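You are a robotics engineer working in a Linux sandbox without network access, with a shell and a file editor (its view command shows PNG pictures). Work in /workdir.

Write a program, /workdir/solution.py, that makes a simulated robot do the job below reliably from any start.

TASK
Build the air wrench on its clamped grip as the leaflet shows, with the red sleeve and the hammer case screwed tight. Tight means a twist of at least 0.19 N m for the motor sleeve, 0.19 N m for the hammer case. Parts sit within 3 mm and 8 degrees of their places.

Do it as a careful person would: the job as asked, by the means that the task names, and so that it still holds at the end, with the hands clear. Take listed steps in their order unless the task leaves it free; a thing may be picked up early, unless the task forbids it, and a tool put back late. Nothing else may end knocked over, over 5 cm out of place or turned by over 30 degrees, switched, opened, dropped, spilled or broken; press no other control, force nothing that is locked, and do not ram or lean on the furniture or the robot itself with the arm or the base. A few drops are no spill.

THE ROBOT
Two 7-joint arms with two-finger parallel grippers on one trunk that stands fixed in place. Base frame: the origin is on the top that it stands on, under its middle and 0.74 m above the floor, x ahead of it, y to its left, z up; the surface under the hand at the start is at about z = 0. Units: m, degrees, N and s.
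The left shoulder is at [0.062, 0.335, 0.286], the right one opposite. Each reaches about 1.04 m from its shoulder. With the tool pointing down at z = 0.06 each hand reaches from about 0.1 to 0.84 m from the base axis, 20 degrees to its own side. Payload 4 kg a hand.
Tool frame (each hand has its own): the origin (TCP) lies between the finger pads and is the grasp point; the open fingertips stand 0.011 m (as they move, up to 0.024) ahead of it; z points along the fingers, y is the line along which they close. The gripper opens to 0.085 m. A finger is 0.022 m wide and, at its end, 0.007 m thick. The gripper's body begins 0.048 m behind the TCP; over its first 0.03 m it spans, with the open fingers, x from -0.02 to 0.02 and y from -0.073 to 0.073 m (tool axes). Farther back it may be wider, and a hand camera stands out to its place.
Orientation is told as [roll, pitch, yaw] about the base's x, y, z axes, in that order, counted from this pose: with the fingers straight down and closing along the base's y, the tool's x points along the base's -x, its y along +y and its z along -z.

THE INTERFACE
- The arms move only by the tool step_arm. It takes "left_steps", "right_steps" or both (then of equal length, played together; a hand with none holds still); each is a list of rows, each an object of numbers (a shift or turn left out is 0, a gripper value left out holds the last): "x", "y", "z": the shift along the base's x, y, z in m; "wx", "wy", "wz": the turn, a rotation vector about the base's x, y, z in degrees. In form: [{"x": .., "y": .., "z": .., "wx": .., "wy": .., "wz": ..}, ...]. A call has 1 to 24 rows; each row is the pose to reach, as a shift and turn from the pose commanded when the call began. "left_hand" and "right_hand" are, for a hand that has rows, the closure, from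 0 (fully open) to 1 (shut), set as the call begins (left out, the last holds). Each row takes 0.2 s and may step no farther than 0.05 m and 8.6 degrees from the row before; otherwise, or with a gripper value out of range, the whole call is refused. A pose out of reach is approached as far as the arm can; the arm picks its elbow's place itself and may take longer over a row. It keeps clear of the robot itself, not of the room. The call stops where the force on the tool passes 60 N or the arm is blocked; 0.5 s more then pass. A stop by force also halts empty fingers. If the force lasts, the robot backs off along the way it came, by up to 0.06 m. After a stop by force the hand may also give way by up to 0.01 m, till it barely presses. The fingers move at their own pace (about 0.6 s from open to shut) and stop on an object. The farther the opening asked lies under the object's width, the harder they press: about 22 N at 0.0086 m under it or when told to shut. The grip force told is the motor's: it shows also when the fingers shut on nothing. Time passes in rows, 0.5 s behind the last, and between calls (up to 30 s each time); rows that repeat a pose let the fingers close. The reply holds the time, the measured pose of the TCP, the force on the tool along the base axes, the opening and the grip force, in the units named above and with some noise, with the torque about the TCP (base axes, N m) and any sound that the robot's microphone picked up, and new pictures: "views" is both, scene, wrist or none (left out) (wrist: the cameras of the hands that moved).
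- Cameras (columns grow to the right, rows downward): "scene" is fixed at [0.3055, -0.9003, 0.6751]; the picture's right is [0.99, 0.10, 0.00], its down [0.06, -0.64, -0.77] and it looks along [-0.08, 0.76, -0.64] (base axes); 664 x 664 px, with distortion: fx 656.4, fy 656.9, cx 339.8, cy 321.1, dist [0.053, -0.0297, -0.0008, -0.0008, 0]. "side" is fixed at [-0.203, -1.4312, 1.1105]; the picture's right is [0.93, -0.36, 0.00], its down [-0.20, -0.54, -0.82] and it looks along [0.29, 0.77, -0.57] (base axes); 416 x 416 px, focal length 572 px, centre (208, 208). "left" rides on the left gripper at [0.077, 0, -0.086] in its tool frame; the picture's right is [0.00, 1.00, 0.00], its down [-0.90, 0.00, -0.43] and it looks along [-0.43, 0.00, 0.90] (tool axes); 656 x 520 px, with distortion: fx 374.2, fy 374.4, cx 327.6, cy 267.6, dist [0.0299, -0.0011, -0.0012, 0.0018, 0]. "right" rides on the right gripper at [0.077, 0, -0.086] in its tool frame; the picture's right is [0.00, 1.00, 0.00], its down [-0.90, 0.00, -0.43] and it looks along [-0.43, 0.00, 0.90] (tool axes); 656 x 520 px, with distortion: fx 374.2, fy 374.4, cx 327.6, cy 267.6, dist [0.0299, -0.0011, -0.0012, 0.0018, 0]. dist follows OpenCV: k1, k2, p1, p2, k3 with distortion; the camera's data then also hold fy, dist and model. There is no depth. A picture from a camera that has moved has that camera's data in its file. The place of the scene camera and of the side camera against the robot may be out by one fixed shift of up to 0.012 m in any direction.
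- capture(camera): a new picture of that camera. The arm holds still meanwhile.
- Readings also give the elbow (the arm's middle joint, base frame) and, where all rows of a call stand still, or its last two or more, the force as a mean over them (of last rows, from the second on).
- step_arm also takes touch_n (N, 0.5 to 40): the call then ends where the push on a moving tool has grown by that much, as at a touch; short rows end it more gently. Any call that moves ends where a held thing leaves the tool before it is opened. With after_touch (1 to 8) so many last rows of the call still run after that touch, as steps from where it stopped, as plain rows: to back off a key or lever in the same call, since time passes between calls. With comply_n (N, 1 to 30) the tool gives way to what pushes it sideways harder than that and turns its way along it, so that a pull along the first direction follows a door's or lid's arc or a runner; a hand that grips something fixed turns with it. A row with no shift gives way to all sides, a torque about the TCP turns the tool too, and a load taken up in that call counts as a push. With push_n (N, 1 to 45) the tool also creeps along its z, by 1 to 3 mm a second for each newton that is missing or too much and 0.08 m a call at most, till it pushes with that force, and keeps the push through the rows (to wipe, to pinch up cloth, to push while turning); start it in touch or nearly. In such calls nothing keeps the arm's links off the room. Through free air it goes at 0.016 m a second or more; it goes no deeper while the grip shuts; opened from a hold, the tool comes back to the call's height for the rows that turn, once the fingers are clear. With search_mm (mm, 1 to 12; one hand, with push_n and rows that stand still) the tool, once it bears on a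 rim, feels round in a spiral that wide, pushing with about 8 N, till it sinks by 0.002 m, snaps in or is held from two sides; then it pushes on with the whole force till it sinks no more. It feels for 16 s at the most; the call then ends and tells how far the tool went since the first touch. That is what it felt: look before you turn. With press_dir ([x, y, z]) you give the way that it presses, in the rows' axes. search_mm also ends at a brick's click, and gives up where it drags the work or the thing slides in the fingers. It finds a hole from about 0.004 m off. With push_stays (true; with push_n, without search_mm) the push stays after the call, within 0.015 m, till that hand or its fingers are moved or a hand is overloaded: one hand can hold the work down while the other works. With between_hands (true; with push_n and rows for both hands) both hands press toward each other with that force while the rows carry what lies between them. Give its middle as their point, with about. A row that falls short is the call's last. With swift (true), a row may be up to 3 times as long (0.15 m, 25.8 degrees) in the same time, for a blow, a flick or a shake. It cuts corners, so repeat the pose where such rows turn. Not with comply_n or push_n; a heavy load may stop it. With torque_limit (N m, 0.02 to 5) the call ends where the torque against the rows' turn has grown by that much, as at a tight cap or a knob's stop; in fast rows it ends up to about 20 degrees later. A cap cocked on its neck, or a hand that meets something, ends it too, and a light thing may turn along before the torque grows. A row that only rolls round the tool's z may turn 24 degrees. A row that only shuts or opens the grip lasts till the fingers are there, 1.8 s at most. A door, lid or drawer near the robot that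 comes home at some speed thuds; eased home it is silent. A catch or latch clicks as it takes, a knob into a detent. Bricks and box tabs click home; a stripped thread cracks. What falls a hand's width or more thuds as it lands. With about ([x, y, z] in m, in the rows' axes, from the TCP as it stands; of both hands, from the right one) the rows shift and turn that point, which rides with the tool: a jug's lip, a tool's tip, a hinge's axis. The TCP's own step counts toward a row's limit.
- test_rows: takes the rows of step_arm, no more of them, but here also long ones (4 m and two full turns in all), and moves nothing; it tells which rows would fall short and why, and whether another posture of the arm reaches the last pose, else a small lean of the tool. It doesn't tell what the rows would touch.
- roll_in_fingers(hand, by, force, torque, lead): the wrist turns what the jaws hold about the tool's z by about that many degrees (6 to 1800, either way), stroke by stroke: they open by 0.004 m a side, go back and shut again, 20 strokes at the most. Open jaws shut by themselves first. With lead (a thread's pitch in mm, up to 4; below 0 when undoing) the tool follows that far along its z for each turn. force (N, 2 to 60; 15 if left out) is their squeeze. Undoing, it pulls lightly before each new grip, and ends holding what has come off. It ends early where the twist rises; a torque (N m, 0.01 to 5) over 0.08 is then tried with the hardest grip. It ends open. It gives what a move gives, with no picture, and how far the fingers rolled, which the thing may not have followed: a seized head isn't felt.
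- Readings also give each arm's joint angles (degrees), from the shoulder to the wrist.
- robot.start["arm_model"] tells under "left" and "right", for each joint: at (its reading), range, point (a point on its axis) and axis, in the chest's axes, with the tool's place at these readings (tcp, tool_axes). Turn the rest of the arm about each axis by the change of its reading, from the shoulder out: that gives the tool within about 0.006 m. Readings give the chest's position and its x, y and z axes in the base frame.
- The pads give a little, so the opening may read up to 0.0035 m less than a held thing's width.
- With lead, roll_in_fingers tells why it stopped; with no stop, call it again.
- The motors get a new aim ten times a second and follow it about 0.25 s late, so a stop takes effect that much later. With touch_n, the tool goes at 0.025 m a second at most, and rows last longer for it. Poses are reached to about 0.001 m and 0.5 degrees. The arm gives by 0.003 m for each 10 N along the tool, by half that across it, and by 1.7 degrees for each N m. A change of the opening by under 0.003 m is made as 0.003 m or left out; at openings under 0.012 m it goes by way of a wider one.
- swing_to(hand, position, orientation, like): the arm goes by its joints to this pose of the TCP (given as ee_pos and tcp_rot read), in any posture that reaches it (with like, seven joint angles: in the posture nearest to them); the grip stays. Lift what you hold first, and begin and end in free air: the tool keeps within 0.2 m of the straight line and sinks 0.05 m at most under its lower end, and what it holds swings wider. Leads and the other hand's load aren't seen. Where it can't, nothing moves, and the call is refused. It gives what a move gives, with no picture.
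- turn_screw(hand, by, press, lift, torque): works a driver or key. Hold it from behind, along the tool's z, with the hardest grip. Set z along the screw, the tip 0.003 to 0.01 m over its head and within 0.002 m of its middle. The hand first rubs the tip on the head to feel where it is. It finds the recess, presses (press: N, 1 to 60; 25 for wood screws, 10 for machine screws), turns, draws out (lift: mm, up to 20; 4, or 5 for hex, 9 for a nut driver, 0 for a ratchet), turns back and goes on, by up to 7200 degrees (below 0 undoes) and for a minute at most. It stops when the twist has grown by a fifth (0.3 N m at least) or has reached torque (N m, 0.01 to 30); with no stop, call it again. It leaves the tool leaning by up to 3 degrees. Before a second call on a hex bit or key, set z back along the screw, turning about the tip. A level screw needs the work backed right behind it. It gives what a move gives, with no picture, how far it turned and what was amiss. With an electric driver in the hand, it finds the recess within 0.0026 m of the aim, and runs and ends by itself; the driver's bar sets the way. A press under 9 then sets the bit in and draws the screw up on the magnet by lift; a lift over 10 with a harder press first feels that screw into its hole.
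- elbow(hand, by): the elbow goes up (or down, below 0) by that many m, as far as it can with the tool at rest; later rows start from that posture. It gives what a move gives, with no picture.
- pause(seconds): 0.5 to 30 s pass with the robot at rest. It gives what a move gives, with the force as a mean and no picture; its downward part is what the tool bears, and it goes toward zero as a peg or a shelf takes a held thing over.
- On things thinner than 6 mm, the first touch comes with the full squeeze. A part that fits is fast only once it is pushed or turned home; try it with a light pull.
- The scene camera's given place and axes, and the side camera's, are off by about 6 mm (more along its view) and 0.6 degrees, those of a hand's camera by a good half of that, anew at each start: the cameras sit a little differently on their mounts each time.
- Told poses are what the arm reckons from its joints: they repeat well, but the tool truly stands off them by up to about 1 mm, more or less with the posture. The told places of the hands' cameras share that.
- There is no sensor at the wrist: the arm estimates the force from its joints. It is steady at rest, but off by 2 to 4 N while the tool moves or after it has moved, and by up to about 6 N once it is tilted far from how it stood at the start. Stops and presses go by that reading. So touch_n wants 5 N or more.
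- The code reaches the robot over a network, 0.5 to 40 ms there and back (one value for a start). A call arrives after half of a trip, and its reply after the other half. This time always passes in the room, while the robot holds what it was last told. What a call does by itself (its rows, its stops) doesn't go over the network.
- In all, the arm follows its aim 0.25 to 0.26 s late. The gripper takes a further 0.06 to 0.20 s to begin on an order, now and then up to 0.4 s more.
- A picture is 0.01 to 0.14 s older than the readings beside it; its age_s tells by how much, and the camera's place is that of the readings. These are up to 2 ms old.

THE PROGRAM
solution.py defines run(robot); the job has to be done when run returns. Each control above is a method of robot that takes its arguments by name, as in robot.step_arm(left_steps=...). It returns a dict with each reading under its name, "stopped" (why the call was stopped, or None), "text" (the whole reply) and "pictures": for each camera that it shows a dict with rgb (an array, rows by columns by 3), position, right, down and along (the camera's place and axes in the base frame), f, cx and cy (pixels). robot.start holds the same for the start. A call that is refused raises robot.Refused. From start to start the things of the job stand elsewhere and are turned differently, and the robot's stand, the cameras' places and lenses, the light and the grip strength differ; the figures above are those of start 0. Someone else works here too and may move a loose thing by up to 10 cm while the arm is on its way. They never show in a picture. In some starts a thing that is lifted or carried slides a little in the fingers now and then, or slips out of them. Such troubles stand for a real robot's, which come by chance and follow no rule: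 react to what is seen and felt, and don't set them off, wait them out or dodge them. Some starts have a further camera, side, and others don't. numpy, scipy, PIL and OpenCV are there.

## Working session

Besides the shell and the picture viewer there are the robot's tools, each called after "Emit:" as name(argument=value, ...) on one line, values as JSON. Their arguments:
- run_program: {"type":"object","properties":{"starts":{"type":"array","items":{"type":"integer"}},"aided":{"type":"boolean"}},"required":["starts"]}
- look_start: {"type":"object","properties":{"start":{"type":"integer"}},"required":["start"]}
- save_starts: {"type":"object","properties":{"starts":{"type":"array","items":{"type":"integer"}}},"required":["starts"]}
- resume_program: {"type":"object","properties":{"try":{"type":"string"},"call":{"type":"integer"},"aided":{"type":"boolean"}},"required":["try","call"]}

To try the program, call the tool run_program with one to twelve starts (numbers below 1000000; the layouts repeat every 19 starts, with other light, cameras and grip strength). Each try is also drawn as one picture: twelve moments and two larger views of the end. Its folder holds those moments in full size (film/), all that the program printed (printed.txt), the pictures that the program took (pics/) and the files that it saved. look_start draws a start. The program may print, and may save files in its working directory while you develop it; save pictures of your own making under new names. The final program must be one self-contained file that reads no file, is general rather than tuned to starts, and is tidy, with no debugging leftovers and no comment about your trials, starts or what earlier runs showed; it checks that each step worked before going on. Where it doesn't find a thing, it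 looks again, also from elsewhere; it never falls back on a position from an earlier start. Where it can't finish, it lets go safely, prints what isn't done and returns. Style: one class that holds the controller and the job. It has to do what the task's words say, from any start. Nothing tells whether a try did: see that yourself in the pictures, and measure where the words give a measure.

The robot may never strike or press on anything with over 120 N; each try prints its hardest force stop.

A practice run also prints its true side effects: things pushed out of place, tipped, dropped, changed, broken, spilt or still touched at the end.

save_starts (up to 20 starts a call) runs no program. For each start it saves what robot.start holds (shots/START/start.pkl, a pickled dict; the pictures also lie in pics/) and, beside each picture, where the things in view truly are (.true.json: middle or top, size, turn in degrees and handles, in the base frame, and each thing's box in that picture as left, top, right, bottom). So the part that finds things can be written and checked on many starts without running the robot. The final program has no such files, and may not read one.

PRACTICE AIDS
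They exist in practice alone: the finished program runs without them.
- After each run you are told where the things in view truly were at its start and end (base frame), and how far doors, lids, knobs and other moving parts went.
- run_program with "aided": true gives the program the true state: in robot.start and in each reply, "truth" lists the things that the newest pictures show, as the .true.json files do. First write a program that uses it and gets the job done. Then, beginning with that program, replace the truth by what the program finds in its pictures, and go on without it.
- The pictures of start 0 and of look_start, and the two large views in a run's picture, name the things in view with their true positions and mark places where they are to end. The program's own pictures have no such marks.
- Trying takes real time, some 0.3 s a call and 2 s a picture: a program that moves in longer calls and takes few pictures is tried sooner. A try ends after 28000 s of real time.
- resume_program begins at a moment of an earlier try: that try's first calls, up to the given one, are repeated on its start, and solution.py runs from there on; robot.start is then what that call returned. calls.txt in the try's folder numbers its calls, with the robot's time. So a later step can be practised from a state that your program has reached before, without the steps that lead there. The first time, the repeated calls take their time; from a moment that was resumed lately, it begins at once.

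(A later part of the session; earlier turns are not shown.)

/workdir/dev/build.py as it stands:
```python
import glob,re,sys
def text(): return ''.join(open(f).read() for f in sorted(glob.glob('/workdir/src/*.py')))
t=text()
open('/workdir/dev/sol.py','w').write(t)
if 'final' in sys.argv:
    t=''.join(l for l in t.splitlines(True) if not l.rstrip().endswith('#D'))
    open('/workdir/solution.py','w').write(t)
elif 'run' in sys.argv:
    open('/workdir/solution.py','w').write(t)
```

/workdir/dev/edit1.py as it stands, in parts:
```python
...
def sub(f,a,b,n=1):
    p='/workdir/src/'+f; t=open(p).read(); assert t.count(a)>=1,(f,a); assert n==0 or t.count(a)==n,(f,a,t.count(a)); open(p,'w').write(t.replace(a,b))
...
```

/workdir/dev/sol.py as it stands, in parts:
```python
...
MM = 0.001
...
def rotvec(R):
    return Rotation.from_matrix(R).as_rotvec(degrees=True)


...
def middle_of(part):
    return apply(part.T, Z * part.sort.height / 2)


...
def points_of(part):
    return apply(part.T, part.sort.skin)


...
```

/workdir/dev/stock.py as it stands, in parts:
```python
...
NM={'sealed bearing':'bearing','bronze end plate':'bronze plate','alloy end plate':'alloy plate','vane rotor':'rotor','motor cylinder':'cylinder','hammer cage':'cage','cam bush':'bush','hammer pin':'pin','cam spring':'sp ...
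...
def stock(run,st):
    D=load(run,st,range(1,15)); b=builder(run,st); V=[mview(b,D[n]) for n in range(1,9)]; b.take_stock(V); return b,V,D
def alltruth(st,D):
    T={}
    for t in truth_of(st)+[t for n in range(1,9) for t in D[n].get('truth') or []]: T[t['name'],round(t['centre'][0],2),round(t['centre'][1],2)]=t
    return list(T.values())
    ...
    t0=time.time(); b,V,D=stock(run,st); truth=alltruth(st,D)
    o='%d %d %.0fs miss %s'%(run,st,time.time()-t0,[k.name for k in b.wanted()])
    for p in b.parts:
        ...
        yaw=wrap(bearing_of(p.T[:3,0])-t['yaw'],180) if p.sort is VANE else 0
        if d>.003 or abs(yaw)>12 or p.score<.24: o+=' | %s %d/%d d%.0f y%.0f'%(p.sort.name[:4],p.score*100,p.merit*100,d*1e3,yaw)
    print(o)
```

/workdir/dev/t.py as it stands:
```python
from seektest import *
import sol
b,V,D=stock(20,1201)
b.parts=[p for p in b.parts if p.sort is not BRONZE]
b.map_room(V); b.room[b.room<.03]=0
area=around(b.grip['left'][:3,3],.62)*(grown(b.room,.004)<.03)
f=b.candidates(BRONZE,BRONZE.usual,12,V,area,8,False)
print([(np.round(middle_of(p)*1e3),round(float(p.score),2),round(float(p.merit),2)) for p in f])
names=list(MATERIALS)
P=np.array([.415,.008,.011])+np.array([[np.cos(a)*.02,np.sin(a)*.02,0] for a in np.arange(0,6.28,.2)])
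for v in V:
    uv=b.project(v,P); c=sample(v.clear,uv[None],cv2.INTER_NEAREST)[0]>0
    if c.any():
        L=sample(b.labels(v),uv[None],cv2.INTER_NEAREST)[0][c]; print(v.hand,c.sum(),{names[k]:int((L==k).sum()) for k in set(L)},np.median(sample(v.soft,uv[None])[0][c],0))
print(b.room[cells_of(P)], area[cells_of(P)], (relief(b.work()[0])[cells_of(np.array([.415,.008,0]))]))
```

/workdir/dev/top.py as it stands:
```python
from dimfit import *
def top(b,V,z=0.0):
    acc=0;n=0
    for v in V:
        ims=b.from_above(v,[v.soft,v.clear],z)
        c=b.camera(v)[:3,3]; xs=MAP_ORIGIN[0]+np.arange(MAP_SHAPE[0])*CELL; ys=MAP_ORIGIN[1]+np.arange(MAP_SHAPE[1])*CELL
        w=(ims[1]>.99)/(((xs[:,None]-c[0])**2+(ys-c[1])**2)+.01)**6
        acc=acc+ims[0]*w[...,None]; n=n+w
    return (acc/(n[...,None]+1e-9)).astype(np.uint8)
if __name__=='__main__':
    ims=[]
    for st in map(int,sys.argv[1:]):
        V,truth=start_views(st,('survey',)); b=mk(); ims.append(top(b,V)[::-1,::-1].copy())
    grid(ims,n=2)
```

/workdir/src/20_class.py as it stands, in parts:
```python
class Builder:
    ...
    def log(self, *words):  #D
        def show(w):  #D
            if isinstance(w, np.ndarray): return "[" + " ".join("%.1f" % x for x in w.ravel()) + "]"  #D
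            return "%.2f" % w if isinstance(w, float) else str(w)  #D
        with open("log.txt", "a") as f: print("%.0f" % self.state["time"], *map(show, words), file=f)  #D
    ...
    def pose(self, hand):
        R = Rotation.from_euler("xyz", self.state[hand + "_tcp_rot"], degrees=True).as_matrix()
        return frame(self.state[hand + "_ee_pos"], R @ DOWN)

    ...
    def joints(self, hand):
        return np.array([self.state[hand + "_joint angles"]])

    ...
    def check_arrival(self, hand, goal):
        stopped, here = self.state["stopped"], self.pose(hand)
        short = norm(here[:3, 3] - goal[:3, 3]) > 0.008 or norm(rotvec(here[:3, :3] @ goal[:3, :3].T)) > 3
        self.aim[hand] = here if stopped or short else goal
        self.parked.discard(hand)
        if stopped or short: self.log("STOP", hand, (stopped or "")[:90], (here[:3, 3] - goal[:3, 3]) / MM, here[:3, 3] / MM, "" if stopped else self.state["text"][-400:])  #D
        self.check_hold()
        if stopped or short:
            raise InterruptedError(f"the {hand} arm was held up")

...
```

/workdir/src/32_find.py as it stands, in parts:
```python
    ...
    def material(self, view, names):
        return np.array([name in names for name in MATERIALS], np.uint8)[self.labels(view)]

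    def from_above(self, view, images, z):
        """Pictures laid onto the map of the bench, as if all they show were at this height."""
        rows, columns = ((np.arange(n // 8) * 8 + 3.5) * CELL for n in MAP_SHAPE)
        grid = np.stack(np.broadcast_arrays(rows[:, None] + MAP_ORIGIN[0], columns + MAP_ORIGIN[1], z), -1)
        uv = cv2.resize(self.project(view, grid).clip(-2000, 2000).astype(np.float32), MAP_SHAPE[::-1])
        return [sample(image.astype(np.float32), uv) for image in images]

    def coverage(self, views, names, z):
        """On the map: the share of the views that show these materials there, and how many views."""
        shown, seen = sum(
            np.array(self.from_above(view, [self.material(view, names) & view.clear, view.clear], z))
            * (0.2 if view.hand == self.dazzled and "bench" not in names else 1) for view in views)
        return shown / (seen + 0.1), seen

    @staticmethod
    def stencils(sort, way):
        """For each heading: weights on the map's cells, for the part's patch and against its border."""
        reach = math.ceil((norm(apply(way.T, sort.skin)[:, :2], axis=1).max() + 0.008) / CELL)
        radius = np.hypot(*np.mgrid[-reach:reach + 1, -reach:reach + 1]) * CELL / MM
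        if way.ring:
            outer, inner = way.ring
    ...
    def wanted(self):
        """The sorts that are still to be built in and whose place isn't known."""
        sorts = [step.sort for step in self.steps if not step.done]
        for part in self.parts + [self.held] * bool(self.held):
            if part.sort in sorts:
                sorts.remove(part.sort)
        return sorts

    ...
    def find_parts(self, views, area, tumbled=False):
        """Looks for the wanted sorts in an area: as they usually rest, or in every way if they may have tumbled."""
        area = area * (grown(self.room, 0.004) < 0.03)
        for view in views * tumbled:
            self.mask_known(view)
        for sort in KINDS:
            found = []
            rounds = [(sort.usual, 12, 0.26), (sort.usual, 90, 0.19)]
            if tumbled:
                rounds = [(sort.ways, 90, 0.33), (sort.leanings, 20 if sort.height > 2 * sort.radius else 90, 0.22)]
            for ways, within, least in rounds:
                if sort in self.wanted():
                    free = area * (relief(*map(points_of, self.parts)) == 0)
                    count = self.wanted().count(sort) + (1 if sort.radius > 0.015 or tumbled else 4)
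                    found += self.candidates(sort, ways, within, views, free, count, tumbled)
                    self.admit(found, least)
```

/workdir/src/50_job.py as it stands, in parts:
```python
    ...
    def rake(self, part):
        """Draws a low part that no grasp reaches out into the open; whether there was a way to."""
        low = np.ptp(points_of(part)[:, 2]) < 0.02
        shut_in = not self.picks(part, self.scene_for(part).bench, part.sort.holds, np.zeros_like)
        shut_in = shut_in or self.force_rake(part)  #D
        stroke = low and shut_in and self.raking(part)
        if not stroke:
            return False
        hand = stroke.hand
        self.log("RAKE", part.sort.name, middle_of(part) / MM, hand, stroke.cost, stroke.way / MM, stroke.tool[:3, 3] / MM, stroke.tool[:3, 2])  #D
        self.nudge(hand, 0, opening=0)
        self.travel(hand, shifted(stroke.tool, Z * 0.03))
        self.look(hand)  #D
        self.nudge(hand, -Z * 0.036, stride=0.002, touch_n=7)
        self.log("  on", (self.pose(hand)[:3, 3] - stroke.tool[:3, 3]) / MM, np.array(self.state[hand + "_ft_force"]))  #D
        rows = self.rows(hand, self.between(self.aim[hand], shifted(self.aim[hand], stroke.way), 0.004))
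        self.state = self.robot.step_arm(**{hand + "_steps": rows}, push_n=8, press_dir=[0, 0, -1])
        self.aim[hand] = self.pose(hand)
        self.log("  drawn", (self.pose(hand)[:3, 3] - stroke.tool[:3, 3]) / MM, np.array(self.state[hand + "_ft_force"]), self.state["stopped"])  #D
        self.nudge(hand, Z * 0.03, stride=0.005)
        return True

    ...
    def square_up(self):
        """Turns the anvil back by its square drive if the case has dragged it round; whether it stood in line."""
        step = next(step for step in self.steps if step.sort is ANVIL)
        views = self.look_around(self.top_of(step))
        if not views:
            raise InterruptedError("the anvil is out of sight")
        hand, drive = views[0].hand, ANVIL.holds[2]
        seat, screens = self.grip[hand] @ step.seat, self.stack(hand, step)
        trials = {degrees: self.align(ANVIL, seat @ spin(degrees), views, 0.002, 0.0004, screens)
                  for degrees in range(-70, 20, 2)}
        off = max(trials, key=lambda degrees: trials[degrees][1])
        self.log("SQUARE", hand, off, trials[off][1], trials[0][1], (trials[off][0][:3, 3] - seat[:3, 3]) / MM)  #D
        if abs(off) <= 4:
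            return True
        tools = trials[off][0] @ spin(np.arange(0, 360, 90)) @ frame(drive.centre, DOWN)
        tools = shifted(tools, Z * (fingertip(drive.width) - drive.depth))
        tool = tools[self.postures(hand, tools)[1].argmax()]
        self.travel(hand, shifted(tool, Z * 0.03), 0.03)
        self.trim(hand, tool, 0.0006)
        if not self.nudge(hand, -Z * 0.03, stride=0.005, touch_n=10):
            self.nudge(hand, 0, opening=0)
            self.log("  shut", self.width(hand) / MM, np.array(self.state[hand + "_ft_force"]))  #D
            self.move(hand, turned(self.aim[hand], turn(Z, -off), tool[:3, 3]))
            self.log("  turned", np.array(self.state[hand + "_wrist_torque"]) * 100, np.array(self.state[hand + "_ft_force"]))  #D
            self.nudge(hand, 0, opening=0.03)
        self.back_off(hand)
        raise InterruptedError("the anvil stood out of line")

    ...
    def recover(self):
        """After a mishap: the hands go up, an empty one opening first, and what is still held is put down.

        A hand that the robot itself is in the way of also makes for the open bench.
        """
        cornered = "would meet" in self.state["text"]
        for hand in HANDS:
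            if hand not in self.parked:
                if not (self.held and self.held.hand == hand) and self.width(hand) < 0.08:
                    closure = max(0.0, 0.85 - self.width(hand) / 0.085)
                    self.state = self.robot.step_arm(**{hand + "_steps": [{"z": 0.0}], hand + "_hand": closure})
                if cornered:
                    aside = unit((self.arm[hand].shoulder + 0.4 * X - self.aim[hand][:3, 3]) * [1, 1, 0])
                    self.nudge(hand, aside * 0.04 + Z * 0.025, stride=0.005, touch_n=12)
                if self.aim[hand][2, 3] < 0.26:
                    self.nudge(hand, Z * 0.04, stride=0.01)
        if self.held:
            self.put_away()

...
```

```bash
cd /workdir/dev; grep -n "" ../runs/020_start1206/log.txt | awk -F'[: ]' '$2>=380 && $2<=445' | cut -c1-260 | head -60; echo; for s in 1200 1201 1202 1203 1204 1205 1206 1207 1208 1209 1039 1033 1028; do [ -f ../runs/020_start$s/log.txt ] && grep -H "STOP" ../runs/020_start$s/log.txt | cut -c9-250 | head -4; done
```

```text
193:380   at [-0.0 -0.0 -0.4] False False
194:381   shut 3.10 [-0.1 0.0 -0.0] [-0.7 0.0 0.7]
195:391     swing right 119.30 6.80 [62.6 20.3 -1.6 102.2 0.8 57.4 64.7] 1.60
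196:392     look 46
197:392   sight 0.68 [-0.2 0.3 0.0] [0.0 0.0 -0.9]
198:393     trim [-0.4 -0.3] [-0.1 0.1 -0.3]
199:393     trim [0.4 0.7] [-0.1 0.2 -0.3]
200:394     trim [-0.1 -0.5] [-0.1 0.1 -0.3]
201:397   in False 73.30 want 74.00 [-0.2 -0.3] [0.8 0.1 1.3]
202:401     look 47
203:402     look 48
204:402   check 0.37 0.00 else 0.29 4.00 colour 0.94
205:402 PICK vane 0.00 [350.7 296.4 22.4] right 3.00 [0.0 0.0 -4.5] 1.96 16.00 None
206:410     swing right 123.10 7.60 [65.4 64.9 0.5 36.5 -0.4 78.7 -56.6] 0.50
207:411     look 49
208:411   seen vane 0.43 [1.3 0.1 0.0] [0.0 0.0 0.3]
209:411   wider vane 0.43 [1.3 0.1 0.0] [0.0 0.0 0.3]
210:412     trim [0.1 0.2] [0.2 -0.1 0.1]
211:413   at [-0.2 0.1 -0.2] False False
212:414   shut 3.10 [0.2 0.2 -0.2] [-0.1 0.2 1.0]
213:417 DRILL vane
214:419 STOP right  [0.2 -8.6 -5.8] [344.9 319.4 173.1] [66.2, 73.8, 1.2, 1.6, -1.2, 104.4, -57.7]
220:419 MISHAP the right arm was held up
221:421 STOP right  [-1.4 -1.0 -29.5] [343.5 318.4 183.6] 66.3, 72.6, 2.0, 2.2, -2.0, 104.6, -57.3]
227:421 MISHAP the right arm was held up
228:423 STOP right  [-0.4 -0.9 -30.4] [343.1 317.5 193.2] [66.4, 71.8, 2.9, 2.3, -2.7, 105.1, -57.3]
234:423 MISHAP the right arm was held up
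235:425 STOP right  [-1.2 -1.7 -30.9] [341.9 315.8 202.3] 66.5, 71.1, 3.8, 2.1, -3.5, 105.8, -57.3]
241:425 MISHAP the right arm was held up
242:427 STOP right  [-0.4 -0.9 -31.6] [341.5 314.9 210.7] 66.5, 70.4, 4.3, 2.1, -3.9, 106.2, -57.3]
248:427 MISHAP the right arm was held up
249:428 STOP right  [0.0 -1.4 -30.0] [341.5 313.5 220.7] 66.3, 69.6, 4.1, 2.1, -4.1, 106.6, -57.2]
255:428 MISHAP the right arm was held up
256:430 STOP right  [-1.0 -1.4 -31.0] [340.5 312.1 229.7] 6.3, 69.2, 4.1, 1.2, -4.1, 107.5, -57.3]
262:430 MISHAP the right arm was held up
263:431 STOP right  [-0.4 -1.6 -32.5] [340.1 310.5 237.2] 66.3, 68.6, 4.1, 1.3, -4.2, 107.9, -57.2]
269:431 MISHAP the right arm was held up
270:432 STOP right  [-0.4 -1.2 -32.6] [339.7 309.3 244.6] 66.3, 68.0, 4.2, 1.3, -4.2, 108.3, -57.2]
276:432 MISHAP the right arm was held up
277:433 STOP right  [-1.4 -0.6 -32.5] [338.3 308.7 252.1] [66.4, 67.2, 4.1, 1.8, -4.2, 108.2, -57.3]
283:433 MISHAP the right arm was held up
284:434 STOP right  [-0.8 -1.7 -33.3] [337.5 307.0 258.8] : [66.3, 66.8, 4.1, 1.3, -4.2, 108.9, -57.3]
290:434 MISHAP the right arm was held up
291:435 STOP right  [-0.2 -1.0 -32.7] [337.3 306.0 266.1] [66.4, 65.7, 4.1, 2.5, -4.2, 108.5, -57.3]
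297:435 MISHAP the right arm was held up
298:435 PICK vane 0.00 [345.8 330.9 22.4] left 3.00 [0.0 0.0 4.5] 2.10 16.00 None
299:442     swing right 100.20 6.90 [-29.8 2.5 6.8 102.7 -0.5 74.5 36.6] 6.80
300:445     swing left 47.40 3.10 [-0.3 20.0 0.2 132.5 0.0 27.2 -7.6] 0.46

020_start1200/log.txt:794 STOP right  [-2.9 -3.9 -7.4] [287.4 281.3 47.6] 180.0]
020_start1200/log.txt:810 STOP right  [-2.5 -4.8 -6.7] [287.6 280.8 48.5]  -180.0]
020_start1200/log.txt:826 STOP right  [-2.0 -3.8 -7.3] [287.9 280.9 47.8] 80.0]
020_start1200/log.txt:841 STOP right  [-2.3 -4.0 -6.7] [287.9 280.7 48.5] -180.0]
020_start1202/log.txt:427 STOP right  [2.9 -3.2 -6.9] [364.8 257.3 47.3] .1, -44.8]
020_start1202/log.txt:542 STOP right  [0.5 -3.0 -7.9] [378.8 272.0 89.0] 179.8]
020_start1202/log.txt:997 STOP left  [0.3 -7.5 -6.1] [43.3 253.3 136.3] 0.1, -179.9]
020_start1202/log.txt:2192 STOP left stopped in row 6 (left hand): the held thing left the tool; the commanded pose is now the  [-0.1 0.1 -0.8] [181.6 -206.6 58.2] 
020_start1204/log.txt:1244 STOP right  [-7.2 -2.0 -4.4] [259.3 10.4 168.7] 
020_start1204/log.txt:1992 STOP right stopped in row 2 (right hand): the held thing left the tool; the commanded pose is now the [-0.3 -0.1 0.3] [259.4 228.5 64.6] 
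020_start1205/log.txt:1081 STOP right stopped (right hand): the held thing left the tool; the commanded pose is now the measured [159.5 -36.1 -78.6] [412.8 -60.8 159.5] 
020_start1206/log.txt:419 STOP right  [0.2 -8.6 -5.8] [344.9 319.4 173.1] [66.2, 73.8, 1.2, 1.6, -1.2, 104.4, -57.7]
020_start1206/log.txt:421 STOP right  [-1.4 -1.0 -29.5] [343.5 318.4 183.6] 66.3, 72.6, 2.0, 2.2, -2.0, 104.6, -57.3]
020_start1206/log.txt:423 STOP right  [-0.4 -0.9 -30.4] [343.1 317.5 193.2] [66.4, 71.8, 2.9, 2.3, -2.7, 105.1, -57.3]
020_start1206/log.txt:425 STOP right  [-1.2 -1.7 -30.9] [341.9 315.8 202.3] 66.5, 71.1, 3.8, 2.1, -3.5, 105.8, -57.3]
```

```bash
cd /workdir/dev; sed -n 214,220p ../runs/020_start1206/log.txt | cut -c1-300; echo; grep -B12 -A16 "^997 STOP" ../runs/020_start1202/log.txt | cut -c1-220; echo; grep -B12 -A16 "^1244 STOP" ../runs/020_start1204/log.txt | cut -c1-220
```

```text
419 STOP right  [0.2 -8.6 -5.8] [344.9 319.4 173.1] [66.2, 73.8, 1.2, 1.6, -1.2, 104.4, -57.7]
right_elbow: [0.228, 0.0381, 0.4029]
right hand out of reach, approached as far as the arm can: row 4 (row 4: joint 4 at its end (1 is at the shoulder); short by 0.01 m and 0.0 degrees)
right joints allow a turn about the tool's z of: [120.0, -230.0]
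chest position: [-0.0001, -0.0002, 0.2857]
chest axes: [[1.0, 0.0, 0.0], [0.0, 1.0, 0.0], [0.0, 0.0, 1.0]]
419 MISHAP the right arm was held up

976     look 102
976   check 0.57 1.00 else 0.35 4.00 colour True
976 PICK bearing 0.00 [44.7 230.5 4.4] left 28.00 [100.0 -30.0 0.0] 9.10 41.00 [260.0 -160.0 4.4]
982     swing right 88.10 6.20 [-26.7 2.7 9.9 102.5 -0.5 75.0 36.8] 9.90
988     swing left 107.20 5.50 [84.7 25.9 -2.9 140.3 -3.8 43.7 -4.1] 2.90
989     look 103
989   seen bearing 0.40 [-1.2 -0.3 0.0] [0.0 0.0 0.0]
990     trim [0.1 -0.7] [-0.1 -0.2 -0.0]
991     trim [-0.4 0.3] [0.0 -0.2 -0.0]
992   at [0.1 -0.4 -0.1] False False
993   shut 28.10 [-0.5 0.0 0.1] [1.1 -1.3 -2.6]
995 DRILL bearing
997 STOP left  [0.3 -7.5 -6.1] [43.3 253.3 136.3] 0.1, -179.9]
right_ft_force: [1.7, 0.1, -2.2]
right_wrist_torque: [0.18, 0.29, 0.0]
right_gripper_width: 0.06
right_finger_force: 0.0
right_joint angles: [-26.7, 2.7, 9.8, 102.5, -0.4, 75.0, 36.7]
right_elbow: [0.076, -0.3439, 0.7059]
left joints allow a turn about the tool's z of: [60.0, 0.0]
chest position: [-0.0001, 0.0001, 0.2858]
chest axes: [[1.0, 0.0, 0.0], [0.0, 1.0, 0.0], [0.0, 0.0, 1.0]]
997 MISHAP the left arm was held up
1003 SEEK ['bearing'] [202.3 -25.3 0.0]
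1006     swing left 43.30 2.80 [66.9 17.3 -1.4 107.2 0.5 55.6 6.4] 1.40
1007     look 104
1012     swing left 89.50 5.20 [68.5 17.0 0.6 107.7 -0.1 55.2 -83.1] 0.60
1012     look 105
1022     swing left 179.30 9.70 [67.4 17.1 -1.0 107.6 0.5 55.2 96.2] 1.00

1208   at [0.3 -0.1 -0.3] False False
1209   shut 3.20 [0.3 -0.1 -0.3] [0.1 -0.9 1.4]
1216     swing right 47.00 3.20 [59.7 18.7 1.3 104.7 -0.5 56.4 73.8] 1.30
1217     look 117
1217   sight 0.71 [-0.1 0.3 0.0] [0.0 0.0 1.1]
1218     trim [0.5 0.4] [0.0 0.1 0.1]
1219     trim [-0.8 -0.2] [-0.1 0.1 0.2]
1219     trim [1.1 -0.0] [-0.1 0.2 0.1]
1222   in True 92.37 want 74.00 [0.7 0.5] [-0.9 -1.2 1.5]
1222     look 118
1241   search 65.05 None n: [-0.0001, -0.0001, 0.2859]
chest axes: [[1.0, 0.0, 0.0001], [0.0, 1.0, 0.0], [-0.0001, 0.0, 1.0]]
1244 STOP right  [-7.2 -2.0 -4.4] [259.3 10.4 168.7] 
right_ft_force: [0.3, -1.6, -0.4]
right_wrist_torque: [0.27, -0.02, -0.26]
right_gripper_width: 0.0128
right_finger_force: 0.0
right_joint angles: [56.2, 21.3, -4.3, 108.3, 2.0, 50.4, 74.2]
right_elbow: [0.1489, -0.206, 0.6779]
right joints allow a turn about the tool's z of: [300.0, -170.0]
chest position: [-0.0001, -0.0001, 0.2859]
chest axes: [[1.0, 0.0, 0.0], [0.0, 1.0, 0.0], [0.0, 0.0, 1.0]]
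1244 MISHAP the right arm was held up
1247 PICK alloy plate 0.00 [58.0 222.9 5.4] left 52.00 [20.0 -30.0 0.0] 8.96 65.00 [420.0 460.0 5.4]
1252     swing right 87.20 5.20 [-31.6 2.7 5.0 102.4 -0.5 74.9 36.8] 5.00
1258     swing left 110.30 5.70 [83.9 26.2 -0.1 139.3 -3.0 44.3 -1.7] 0.34
1259     look 119
1259   seen alloy plate 0.45 [-0.6 0.5 0.0] [0.0 0.0 0.2]
1259   wider alloy plate 0.45 [-0.6 0.5 0.0] [0.0 0.0 0.2]
```

```bash
cd /workdir/runs; grep -H "SQUARE" 020_*/log.txt | cut -c5-120; grep -h "drawn\| on " 020_*/log.txt | head -20; grep -h "search" 0{17,18,19,20}_*/log.txt | cut -c1-40 | wc -l
```

```text
start1106/log.txt:1953 SQUARE left 0 0.37 0.37 [0.0 -0.4 0.0]
start1200/log.txt:1941 SQUARE right -8 0.40 0.36 [0.0 -0.4 0.0]
start1200/log.txt:1971 SQUARE right -2 0.40 0.40 [0.0 -0.8 0.0]
start1201/log.txt:2911 SQUARE right -16 0.41 0.30 [0.0 -0.4 0.0]
start1201/log.txt:2947 SQUARE right 0 0.41 0.41 [0.0 -0.8 0.0]
start1202/log.txt:2701 SQUARE right -22 0.40 0.27 [-0.4 0.4 0.0]
start1202/log.txt:2734 SQUARE right 0 0.37 0.37 [-0.4 0.0 0.0]
start1203/log.txt:1150 SQUARE right -24 0.41 0.29 [0.4 0.4 0.0]
start1203/log.txt:1186 SQUARE right 2 0.41 0.40 [0.4 0.4 0.0]
start1204/log.txt:2431 SQUARE left -34 0.39 0.23 [-0.4 0.0 0.0]
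start1204/log.txt:2471 SQUARE left 6 0.37 0.36 [0.0 0.4 0.0]
start1204/log.txt:2512 SQUARE left 4 0.37 0.35 [-0.4 0.4 0.0]
start1205/log.txt:1528 SQUARE left -34 0.39 0.26 [0.4 0.0 0.0]
start1205/log.txt:1563 SQUARE left 4 0.37 0.37 [0.8 0.0 0.0]
start1207/log.txt:1326 SQUARE left -46 0.39 0.23 [0.8 0.0 0.0]
start1207/log.txt:1355 SQUARE left 2 0.38 0.37 [0.4 0.0 0.0]
start1208/log.txt:1863 SQUARE left -62 0.42 0.23 [0.4 0.0 0.0]
start1208/log.txt:1902 SQUARE left 4 0.39 0.37 [0.0 0.0 0.0]
start1209/log.txt:1836 SQUARE right -52 0.41 0.23 [-0.4 0.4 0.0]
start1209/log.txt:1878 SQUARE right -2 0.38 0.38 [-0.4 0.0 0.0]
712   on [0.3 1.0 3.7] [-1.2 -0.3 0.7]
715   drawn [-37.9 -32.0 -15.0] [1.4 1.3 3.4] None
790   on [-0.1 0.8 5.7] [-0.8 0.0 2.4]
793   drawn [-22.5 -39.1 -2.7] [1.3 4.1 7.9] None
805   on [0.2 0.6 -1.1] [-0.5 -3.2 6.5]
808   drawn [-22.7 -38.7 -2.5] [1.7 4.2 8.3] None
821   on [0.6 1.2 7.0] [-2.0 -0.4 1.7]
824   drawn [-22.9 -39.6 -2.6] [2.4 4.0 7.3] None
836   on [0.2 0.8 -0.9] [-0.5 -0.3 3.3]
840   drawn [-22.6 -39.6 -2.5] [2.1 3.6 9.0] None
853   on [0.3 1.1 -0.7] [-1.1 -1.5 2.4]
856   drawn [-22.3 -39.0 -2.7] [1.9 4.6 8.9] None
868   on [0.4 0.9 7.1] [-0.9 -1.9 0.8]
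871   drawn [-23.1 -40.1 -2.5] [1.2 4.7 7.1] None
1370   on [0.4 -0.3 4.3] [-1.0 0.0 2.7]
1374   drawn [-8.7 -48.9 -1.1] [0.9 1.2 -0.2] None
1436   on [0.1 -0.3 4.5] [-0.3 0.3 1.9]
1439   drawn [49.6 0.3 -3.1] [-4.0 -1.2 5.1] None
1456   on [0.7 0.7 2.1] [-0.9 2.3 1.1]
1460   drawn [49.4 1.9 2.2] [-4.3 0.4 7.5] None
40
```

```bash
cd /workdir; rm -rf src_v7; cp -r src src_v7; cd dev; cat edit1.py; cat > e1.py <<'E'
from edit1 import *
sub('32_find.py','''        """On the map: the share of the views that show these materials there, and how many views."""
        shown, seen = sum(
            np.array(self.from_above(view, [self.material(view, names) & view.clear, view.clear], z))
            * (0.2 if view.hand == self.dazzled and "bench" not in names else 1) for view in views)
        return shown / (seen + 0.1), seen
''','''        """On the map: the share of the views that show these materials there, and how many views.

        Brass that glares shows no colour, so for brass the glaring pixels count as unseen.
        """
        shown = seen = 0
        for view in views:
            clear = view.clear & (view.soft[..., 1] < 250) if "brass" in names else view.clear
            weight = 0.2 if view.hand == self.dazzled and "bench" not in names else 1
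            coloured, clear = self.from_above(view, [self.material(view, names) & clear, clear], z)
            shown, seen = shown + weight * coloured, seen + weight * clear
        return shown / (seen + 0.1), seen
''')
sub('20_class.py','''        stopped, here = self.state["stopped"], self.pose(hand)
        short = norm(here[:3, 3] - goal[:3, 3]) > 0.008 or norm(rotvec(here[:3, :3] @ goal[:3, :3].T)) > 3
        self.aim[hand] = here if stopped or short else goal
''','''        """Ends the attempt if the arm fell short. One that springs back from a push may stand a little off."""
        stopped, text, here = self.state["stopped"], self.state["text"], self.pose(hand)
        off = norm(here[:3, 3] - goal[:3, 3])
        leeway = 0.008 if "out of reach" in text or "would meet" in text else 0.016
        short = off > leeway or norm(rotvec(here[:3, :3] @ goal[:3, :3].T)) > 3
        self.aim[hand] = here if stopped or short or off > 0.006 else goal
        if off > 0.004 and not (stopped or short): self.log("  OFF", (here[:3, 3] - goal[:3, 3]) / MM, np.array(self.state[hand + "_ft_force"]))  #D
''')
sub('50_job.py','''        A hand that the robot itself is in the way of also makes for the open bench.
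''','''        A hand that is at the end of its reach, or that the robot itself is in the way of, makes for the open bench.
''')
sub('50_job.py','''                if cornered:
''','''                if cornered or abs(self.joints(hand)[0, 3]) < 30:
''')
sub('50_job.py','''        low = np.ptp(points_of(part)[:, 2]) < 0.02
''','''        low = np.ptp(points_of(part)[:, 2]) < 0.02 and middle_of(part)[2] < 0.03
''')
sub('50_job.py','''        if abs(off) <= 4:
''','''        if abs(off) <= 4 or trials[off][1] < trials[0][1] + 0.015:
''')
E
python3 e1.py; python3 build.py; python3 t.py; grep -h "would meet" ../runs/01[5-9]*/log.txt ../runs/020*/log.txt | cut -c1-250 | head -3
```

```text
import re
def sub(f,a,b,n=1):
    p='/workdir/src/'+f; t=open(p).read(); assert t.count(a)>=1,(f,a); assert n==0 or t.count(a)==n,(f,a,t.count(a)); open(p,'w').write(t.replace(a,b))
def method(f,name,new):
    p='/workdir/src/'+f; t=open(p).read()
    m=re.search(r'(    @staticmethod\n)?    def %s\(.*?(?=\n\n(?:    def |    @|    # --|\ndef )|\n  #D\n|\n*\Z)'%name,t,re.S); assert m,name
    open(p,'w').write(t[:m.start()]+new.strip('\n')+t[m.end():])
[(array([416.,   8.,   5.]), 0.56, 0.49), (array([ 423., -199.,    5.]), 0.2, 0.41), (array([ 449., -353.,    5.]), 0.21, 0.41), (array([ 444., -310.,    5.]), 0.12, 0.33), (array([ 436., -259.,    5.]), 0.14, 0.33), (array([ 427., -225.,    5.]), 0.13, 0.32), (array([358., 167.,   5.]), 0.09, 0.3), (array([353., 243.,   5.]), 0.12, 0.29)]
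left 32 {'bench': 32} [254.  255.  182.5]
left 32 {'grey': 32} [255. 254. 254.]
left 8 {'brass': 8} [221.  158.5  69.5]
left 4 {'brass': 4} [221. 159.  69.]
right 26 {'brass': 26} [167. 117.  49.]
right 11 {'brass': 11} [153. 103.  43.]
[0. 0. 0. 0. 0. 0. 0. 0. 0. 0. 0. 0. 0. 0. 0. 0. 0. 0. 0. 0. 0. 0. 0. 0. 0. 0. 0. 0. 0. 0. 0. 0.] [1 1 1 1 1 1 1 1 1 1 1 1 1 1 1 1 1 1 1 1 1 1 1 1 1 1 1 1 1 1 1 1] 0.0
right hand out of reach, approached as far as the arm can: row 1 (row 1: the arm would meet the other arm; short by 0.024 m and 0.0 degrees)
right hand out of reach, approached as far as the arm can: row 2 (row 2: the arm would meet the other arm; short by 0.011 m and 0.0 degrees)
right hand out of reach, approached as far as the arm can: row 1 (row 1: the arm would meet the other arm; short by 0.008 m and 0.0 degrees)
```

```bash
cd /workdir/dev; cat > e1.py <<'E'
from edit1 import *
sub('20_class.py','''        stopped, text, here = self.state["stopped"], self.state["text"], self.pose(hand)
''','''        stopped, here = self.state["stopped"], self.pose(hand)
''')
sub('20_class.py','''0.008 if "out of reach" in text or "would meet" in text else 0.016''','''0.008 if "out of reach" in self.state["text"] else 0.016''')
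sub('32_find.py','(1 if sort.radius > 0.015 or tumbled else 4)','(1 if tumbled else 4)')
E
python3 e1.py; python3 build.py; ls -d ../runs/01[3-9]_* ../runs/020_* | sed 's/.*runs.//' | tr '\n' ' '; cat > stock2.py <<'E'
from stock import *
import glob,re,os
R=[tuple(map(int,re.findall(r'runs/(\d+)_start(\d+)',p)[0])) for p in sorted(glob.glob('/workdir/runs/0[12]*_start*/views.pkl'))]
R=[r for r in R if r[0]>=int(sys.argv[2]) and r[1]<900000][int(sys.argv[1])::2]
for run,st in R:
    try:
        t0=time.time(); b,V,D=stock(run,st); truth=alltruth(st,D)
    except Exception as e: print(run,st,'ERR',repr(e)[:80]); continue
    o='%d %d %.0fs miss %s'%(run,st,time.time()-t0,[k.name for k in b.wanted()])
    for p in b.parts:
        m=middle_of(p); c=[t for t in truth if NM.get(t['name'])==p.sort.name]
        if not c:
            if p.score<.3: o+=' %s?%d'%(p.sort.name[:4],p.score*100)
            continue
        t=min(c,key=lambda t:norm(m[:2]-t['centre'][:2])); d=norm(m[:2]-t['centre'][:2])
        if d>.003 or p.score<.24: o+=' | %s %d/%d d%.0f'%(p.sort.name[:4],p.score*100,p.merit*100,d*1e3)
    print(o,flush=True)
E
export OMP_NUM_THREADS=1 OPENBLAS_NUM_THREADS=1; timeout 560 python3 stock2.py 0 16 > o1.txt 2>&1 & timeout 560 python3 stock2.py 1 16 > o2.txt 2>&1; wait; sort o1.txt o2.txt
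```

```text
013_start0 013_start1009 013_start1011 013_start1012 013_start1013 013_start1014 013_start12 013_start14 013_start15 013_start16 013_start18 013_start3 016_start3002 016_start3003 016_start3004 016_start3005 016_start3006 016_start3007 016_start3008 016_start3009 016_start3010 016_start3011 016_start3012 016_start3013 017_start1000 017_start1001 017_start1002 017_start1003 017_start1004 017_start1005 017_start1006 017_start1008 017_start1010 017_start1013 017_start1015 017_start900001 018_start1000 018_start1005 018_start1007 018_start1016 018_start1017 018_start1018 018_start1028 018_start1030 018_start1031 018_start1033 018_start1039 018_start900001 019_start1000 019_start1007 019_start1017 019_start1028 019_start1033 019_start1101 019_start1102 019_start1103 019_start1104 019_start1105 019_start1106 019_start1107 020_start1106 020_start1200 020_start1201 020_start1202 020_start1203 020_start1204 020_start1205 020_start1206 020_start1207 020_start1208 020_start1209 16 3002 9s miss []
16 3003 9s miss []
16 3004 10s miss []
16 3005 9s miss []
16 3006 9s miss []
16 3007 10s miss [] | bear 38/89 d4 | vane 23/72 d2 | vane 23/62 d3 | vane 19/64 d3 spri?29
16 3008 9s miss []
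16 3009 9s miss []
16 3010 9s miss []
16 3011 10s miss []
16 3012 9s miss []
16 3013 9s miss []
17 1000 10s miss [] | vane 27/67 d5
17 1001 9s miss [] anvi?29
17 1002 8s miss []
17 1003 9s miss []
17 1004 9s miss [] | vane 23/51 d1
17 1005 8s miss []
17 1006 8s miss []
17 1008 8s miss []
17 1010 9s miss []
17 1013 8s miss ['bearing', 'vane', 'vane', 'vane', 'vane', 'vane', 'vane', 'bearing']
17 1015 8s miss []
18 1000 9s miss [] slee?22
18 1005 8s miss []
18 1007 8s miss []
18 1016 8s miss []
18 1017 8s miss []
18 1018 8s miss []
18 1028 8s miss []
18 1030 8s miss []
18 1031 9s miss []
18 1033 8s miss [] | vane 23/61 d2 | vane 20/69 d4 | vane 23/47 d0
18 1039 8s miss []
19 1000 10s miss [] slee?22
19 1007 8s miss []
19 1017 9s miss []
19 1028 9s miss []
19 1033 8s miss [] | vane 22/73 d1 | vane 23/48 d1
19 1101 8s miss []
19 1102 8s miss []
19 1103 9s miss []
19 1104 9s miss []
19 1105 8s miss []
19 1106 8s miss []
19 1107 9s miss [] | vane 22/74 d1
20 1106 9s miss []
20 1200 9s miss []
20 1201 9s miss []
20 1202 9s miss []
20 1203 9s miss []
20 1204 9s miss []
20 1205 10s miss [] anvi?27
20 1206 9s miss []
20 1207 10s miss []
20 1208 9s miss [] | vane 28/65 d4
20 1209 10s miss ['pin', 'pin'] slee?21 anvi?29
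```

```bash
cd /workdir/dev; grep -h "stock\|glare" ../runs/020_start1209/log.txt; grep -A4 "PICK sleeve\|PICK pin" ../runs/020_start1209/log.txt | cut -c1-160 | head -40;  grep -A6 "PICK sleeve" ../runs/019_start1000/log.txt | cut -c1-160 | head -20; python3 rv.py 20 1209 2 3 4 5 6 7
```

```text
34 stock ['pin']
89 glare 0.07 0.00
89 stock ['pin', 'pin']
1033 PICK sleeve 90.00 [80.0 -161.6 29.4] left 60.00 [270.0 -55.0 0.0] 10.44 73.00 [240.0 -180.0 40.4]
1039     swing left 103.10 6.60 [65.3 30.2 -3.8 115.2 -60.7 34.5 117.1] 3.80
1040     look 117
1040   seen sleeve 0.29 [4.3 4.2 0.0] [-0.0 -0.0 0.1]
1040   wider sleeve 0.62 [9.8 10.0 0.0] [-0.0 -0.0 0.2]
--
1043 PICK sleeve 90.00 [89.9 -151.7 29.4] left 60.00 [270.0 -55.0 0.0] 10.49 73.00 [240.0 -180.0 40.4]
1045     swing left 12.00 1.70 [63.6 33.8 -3.3 117.6 -67.9 33.0 127.7] 3.30
1046     look 118
1046   seen sleeve 0.61 [0.2 -0.1 0.0] [-0.0 0.0 0.0]
1047     trim [0.5 -0.4] [0.1 -0.1 0.2]
--
1086 PICK sleeve 90.00 [88.4 -147.2 29.4] left 60.00 [270.0 -55.0 0.0] 10.47 73.00 [240.0 -180.0 40.4]
1102     swing left 240.30 16.20 [63.3 34.0 -3.3 116.7 -64.3 34.6 126.9] 3.30
1103     look 122
1103   seen sleeve 0.61 [-0.3 -0.5 0.0] [-0.0 -0.0 -0.0]
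1104     trim [-0.4 0.4] [-0.3 0.0 0.1]
--
1131 PICK sleeve 0.00 [240.0 -180.0 40.4] left 60.00 [150.0 0.0 0.0] 0.04 73.00 None
1135     swing left 71.30 4.40 [69.9 36.8 -1.0 77.1 0.6 65.9 -1.0] 1.00
1136     look 124
1136   seen sleeve 0.47 [0.5 0.1 0.0] [0.0 0.0 0.0]
1137     trim [0.2 -0.1] [0.1 0.0 -0.1]
--
1323 PICK pin 0.00 [425.8 196.7 14.0] left 8.00 [160.0 0.0 0.0] 0.01 21.00 None
1327     swing left 25.40 1.90 [19.2 26.9 -0.4 113.7 -0.1 39.6 0.5] 0.82
1328     look 134
1328   seen pin 0.49 [0.1 -0.0 0.0] [0.0 0.0 0.0]
1329     trim [0.2 -0.2] [-0.2 0.1 -0.0]
--
1395 PICK pin 0.00 [438.9 125.0 14.0] left 8.00 [150.0 0.0 0.0] 0.02 21.00 None
1404     swing left 72.90 8.40 [28.0 30.9 -0.1 105.7 -0.1 43.6 2.1] 0.51
1404     look 144
1404   seen pin 0.47 [-0.2 0.3 0.0] [0.0 0.0 0.0]
1406     trim [0.0 -0.4] [-0.0 -0.2 0.1]
795 PICK sleeve 90.00 [80.3 -160.5 29.4] left 60.00 [270.0 -55.0 0.0 0.0] 10.45 73.00 [240.0 -180.0 40.4]
801     swing left 102.30 6.70 [65.1 30.2 -4.1 115.3 -60.3 34.2 116.4] 4.10
802     look 98
802   seen sleeve 0.29 [4.4 3.2 0.0] [-0.0 -0.0 0.4]
802   wider sleeve 0.61 [9.8 8.9 0.0] [-0.0 0.0 0.4]
802 MISHAP the sleeve has moved
805 PICK sleeve 90.00 [90.3 -151.8 29.4] left 60.00 [270.0 -55.0 0.0 0.0] 10.49 73.00 [240.0 -180.0 40.4]
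807     swing left 12.40 1.70 [63.9 33.7 -3.0 117.4 -67.3 33.1 126.8] 3.00
808     look 99
808   seen sleeve 0.62 [-0.3 -0.1 0.0] [0.0 -0.0 -0.2]
809     trim [-0.5 -0.2] [-0.2 -0.1 -0.1]
812   at [0.2 0.5 -0.1] False False
813   shut 59.90 [0.3 -0.5 0.1] [1.7 1.9 -0.3]
--
836 PICK sleeve 0.00 [240.0 -180.0 40.4] left 60.00 [150.0 0.0 0.0 0.0] 0.04 73.00 None
840     swing left 70.80 4.50 [70.1 37.1 -0.4 76.5 0.1 66.6 -0.4] 0.46
842     look 101
842   seen sleeve 0.47 [1.1 0.3 0.0] [0.0 0.0 0.0]
843     trim [-0.2 -0.6] [0.1 -0.2 -0.0]
844     trim [0.1 0.6] [0.1 -0.2 -0.0]
```

View /workdir/my/a.png

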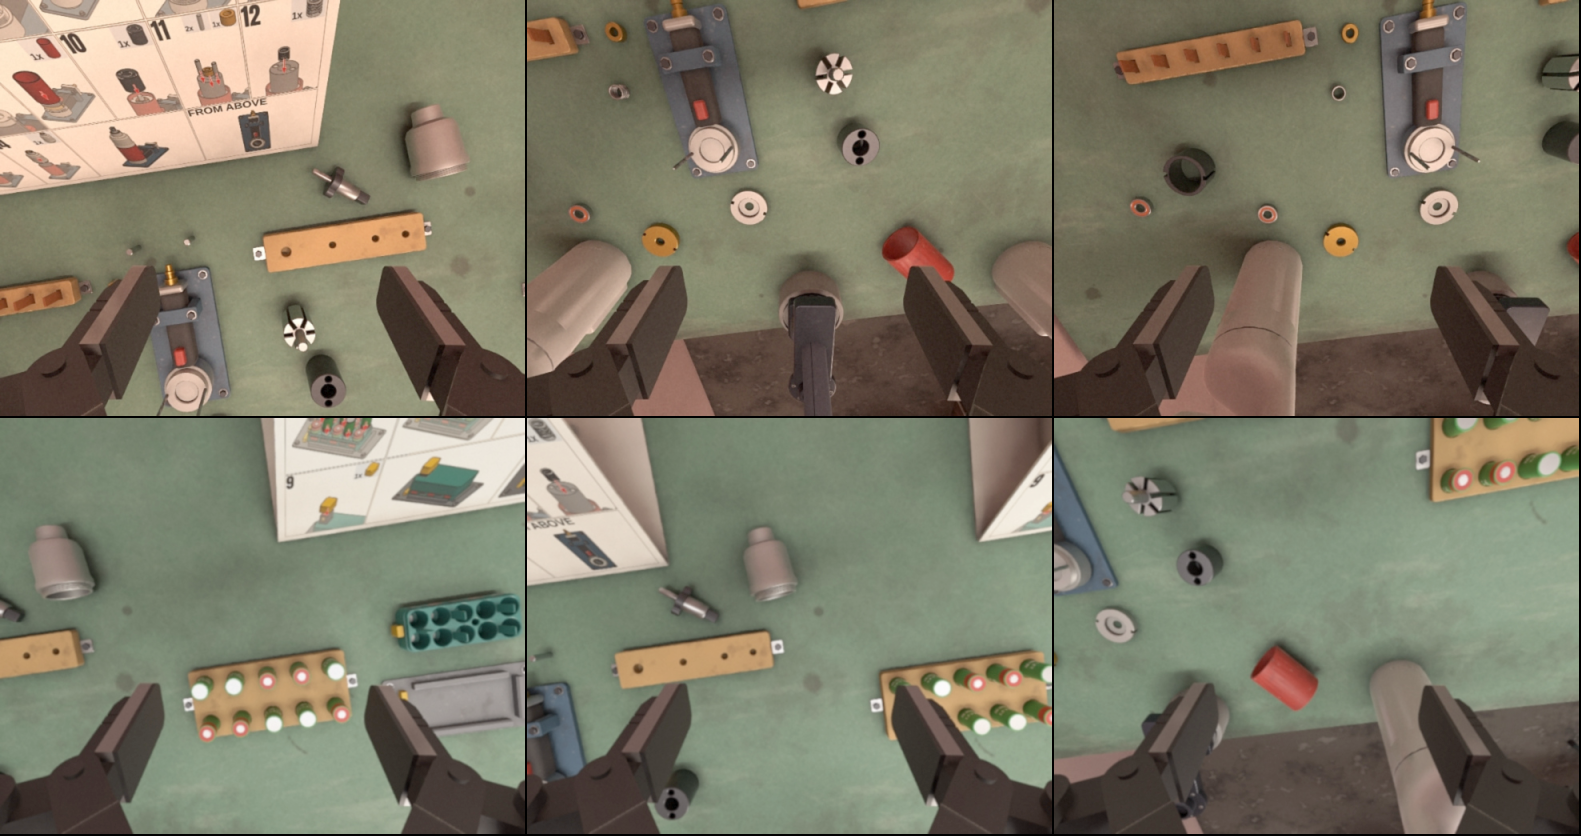

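```bash
cd /workdir/dev; export OMP_NUM_THREADS=1; (timeout 500 python3 dry.py 0 2>&1 | tail -8) & (timeout 500 python3 plantest.py 0 3 2>&1 | tail -12); wait; python3 build.py run
```

```text
Trying again: the thread doesn't take the sleeve
Trying again: the thread doesn't take the sleeve
0 True 100 looks 17s ["MISHAP the thread doesn'", "MISHAP the thread doesn'", '  watch 6.26455869548744']
[3, 3, 3, 3, 3]
0 6s 10s [] || | allo l w52 p-15 s0 5.2>0 | cage l w44 p0 s8 4.7 | pin l w8 p15 s0 5.9>0 | anvi l w20 p-50 s0 11.2 | case r w54 p50 s0 11.7>0
3 4s 10s [] || | slee l w60 p-50 s0 9.9>0 | anvi r w20 p-130 s0 12.2>96 | anvi r w20 p55 s0 11.2 | case r w54 p50 s0 11.6>0
```

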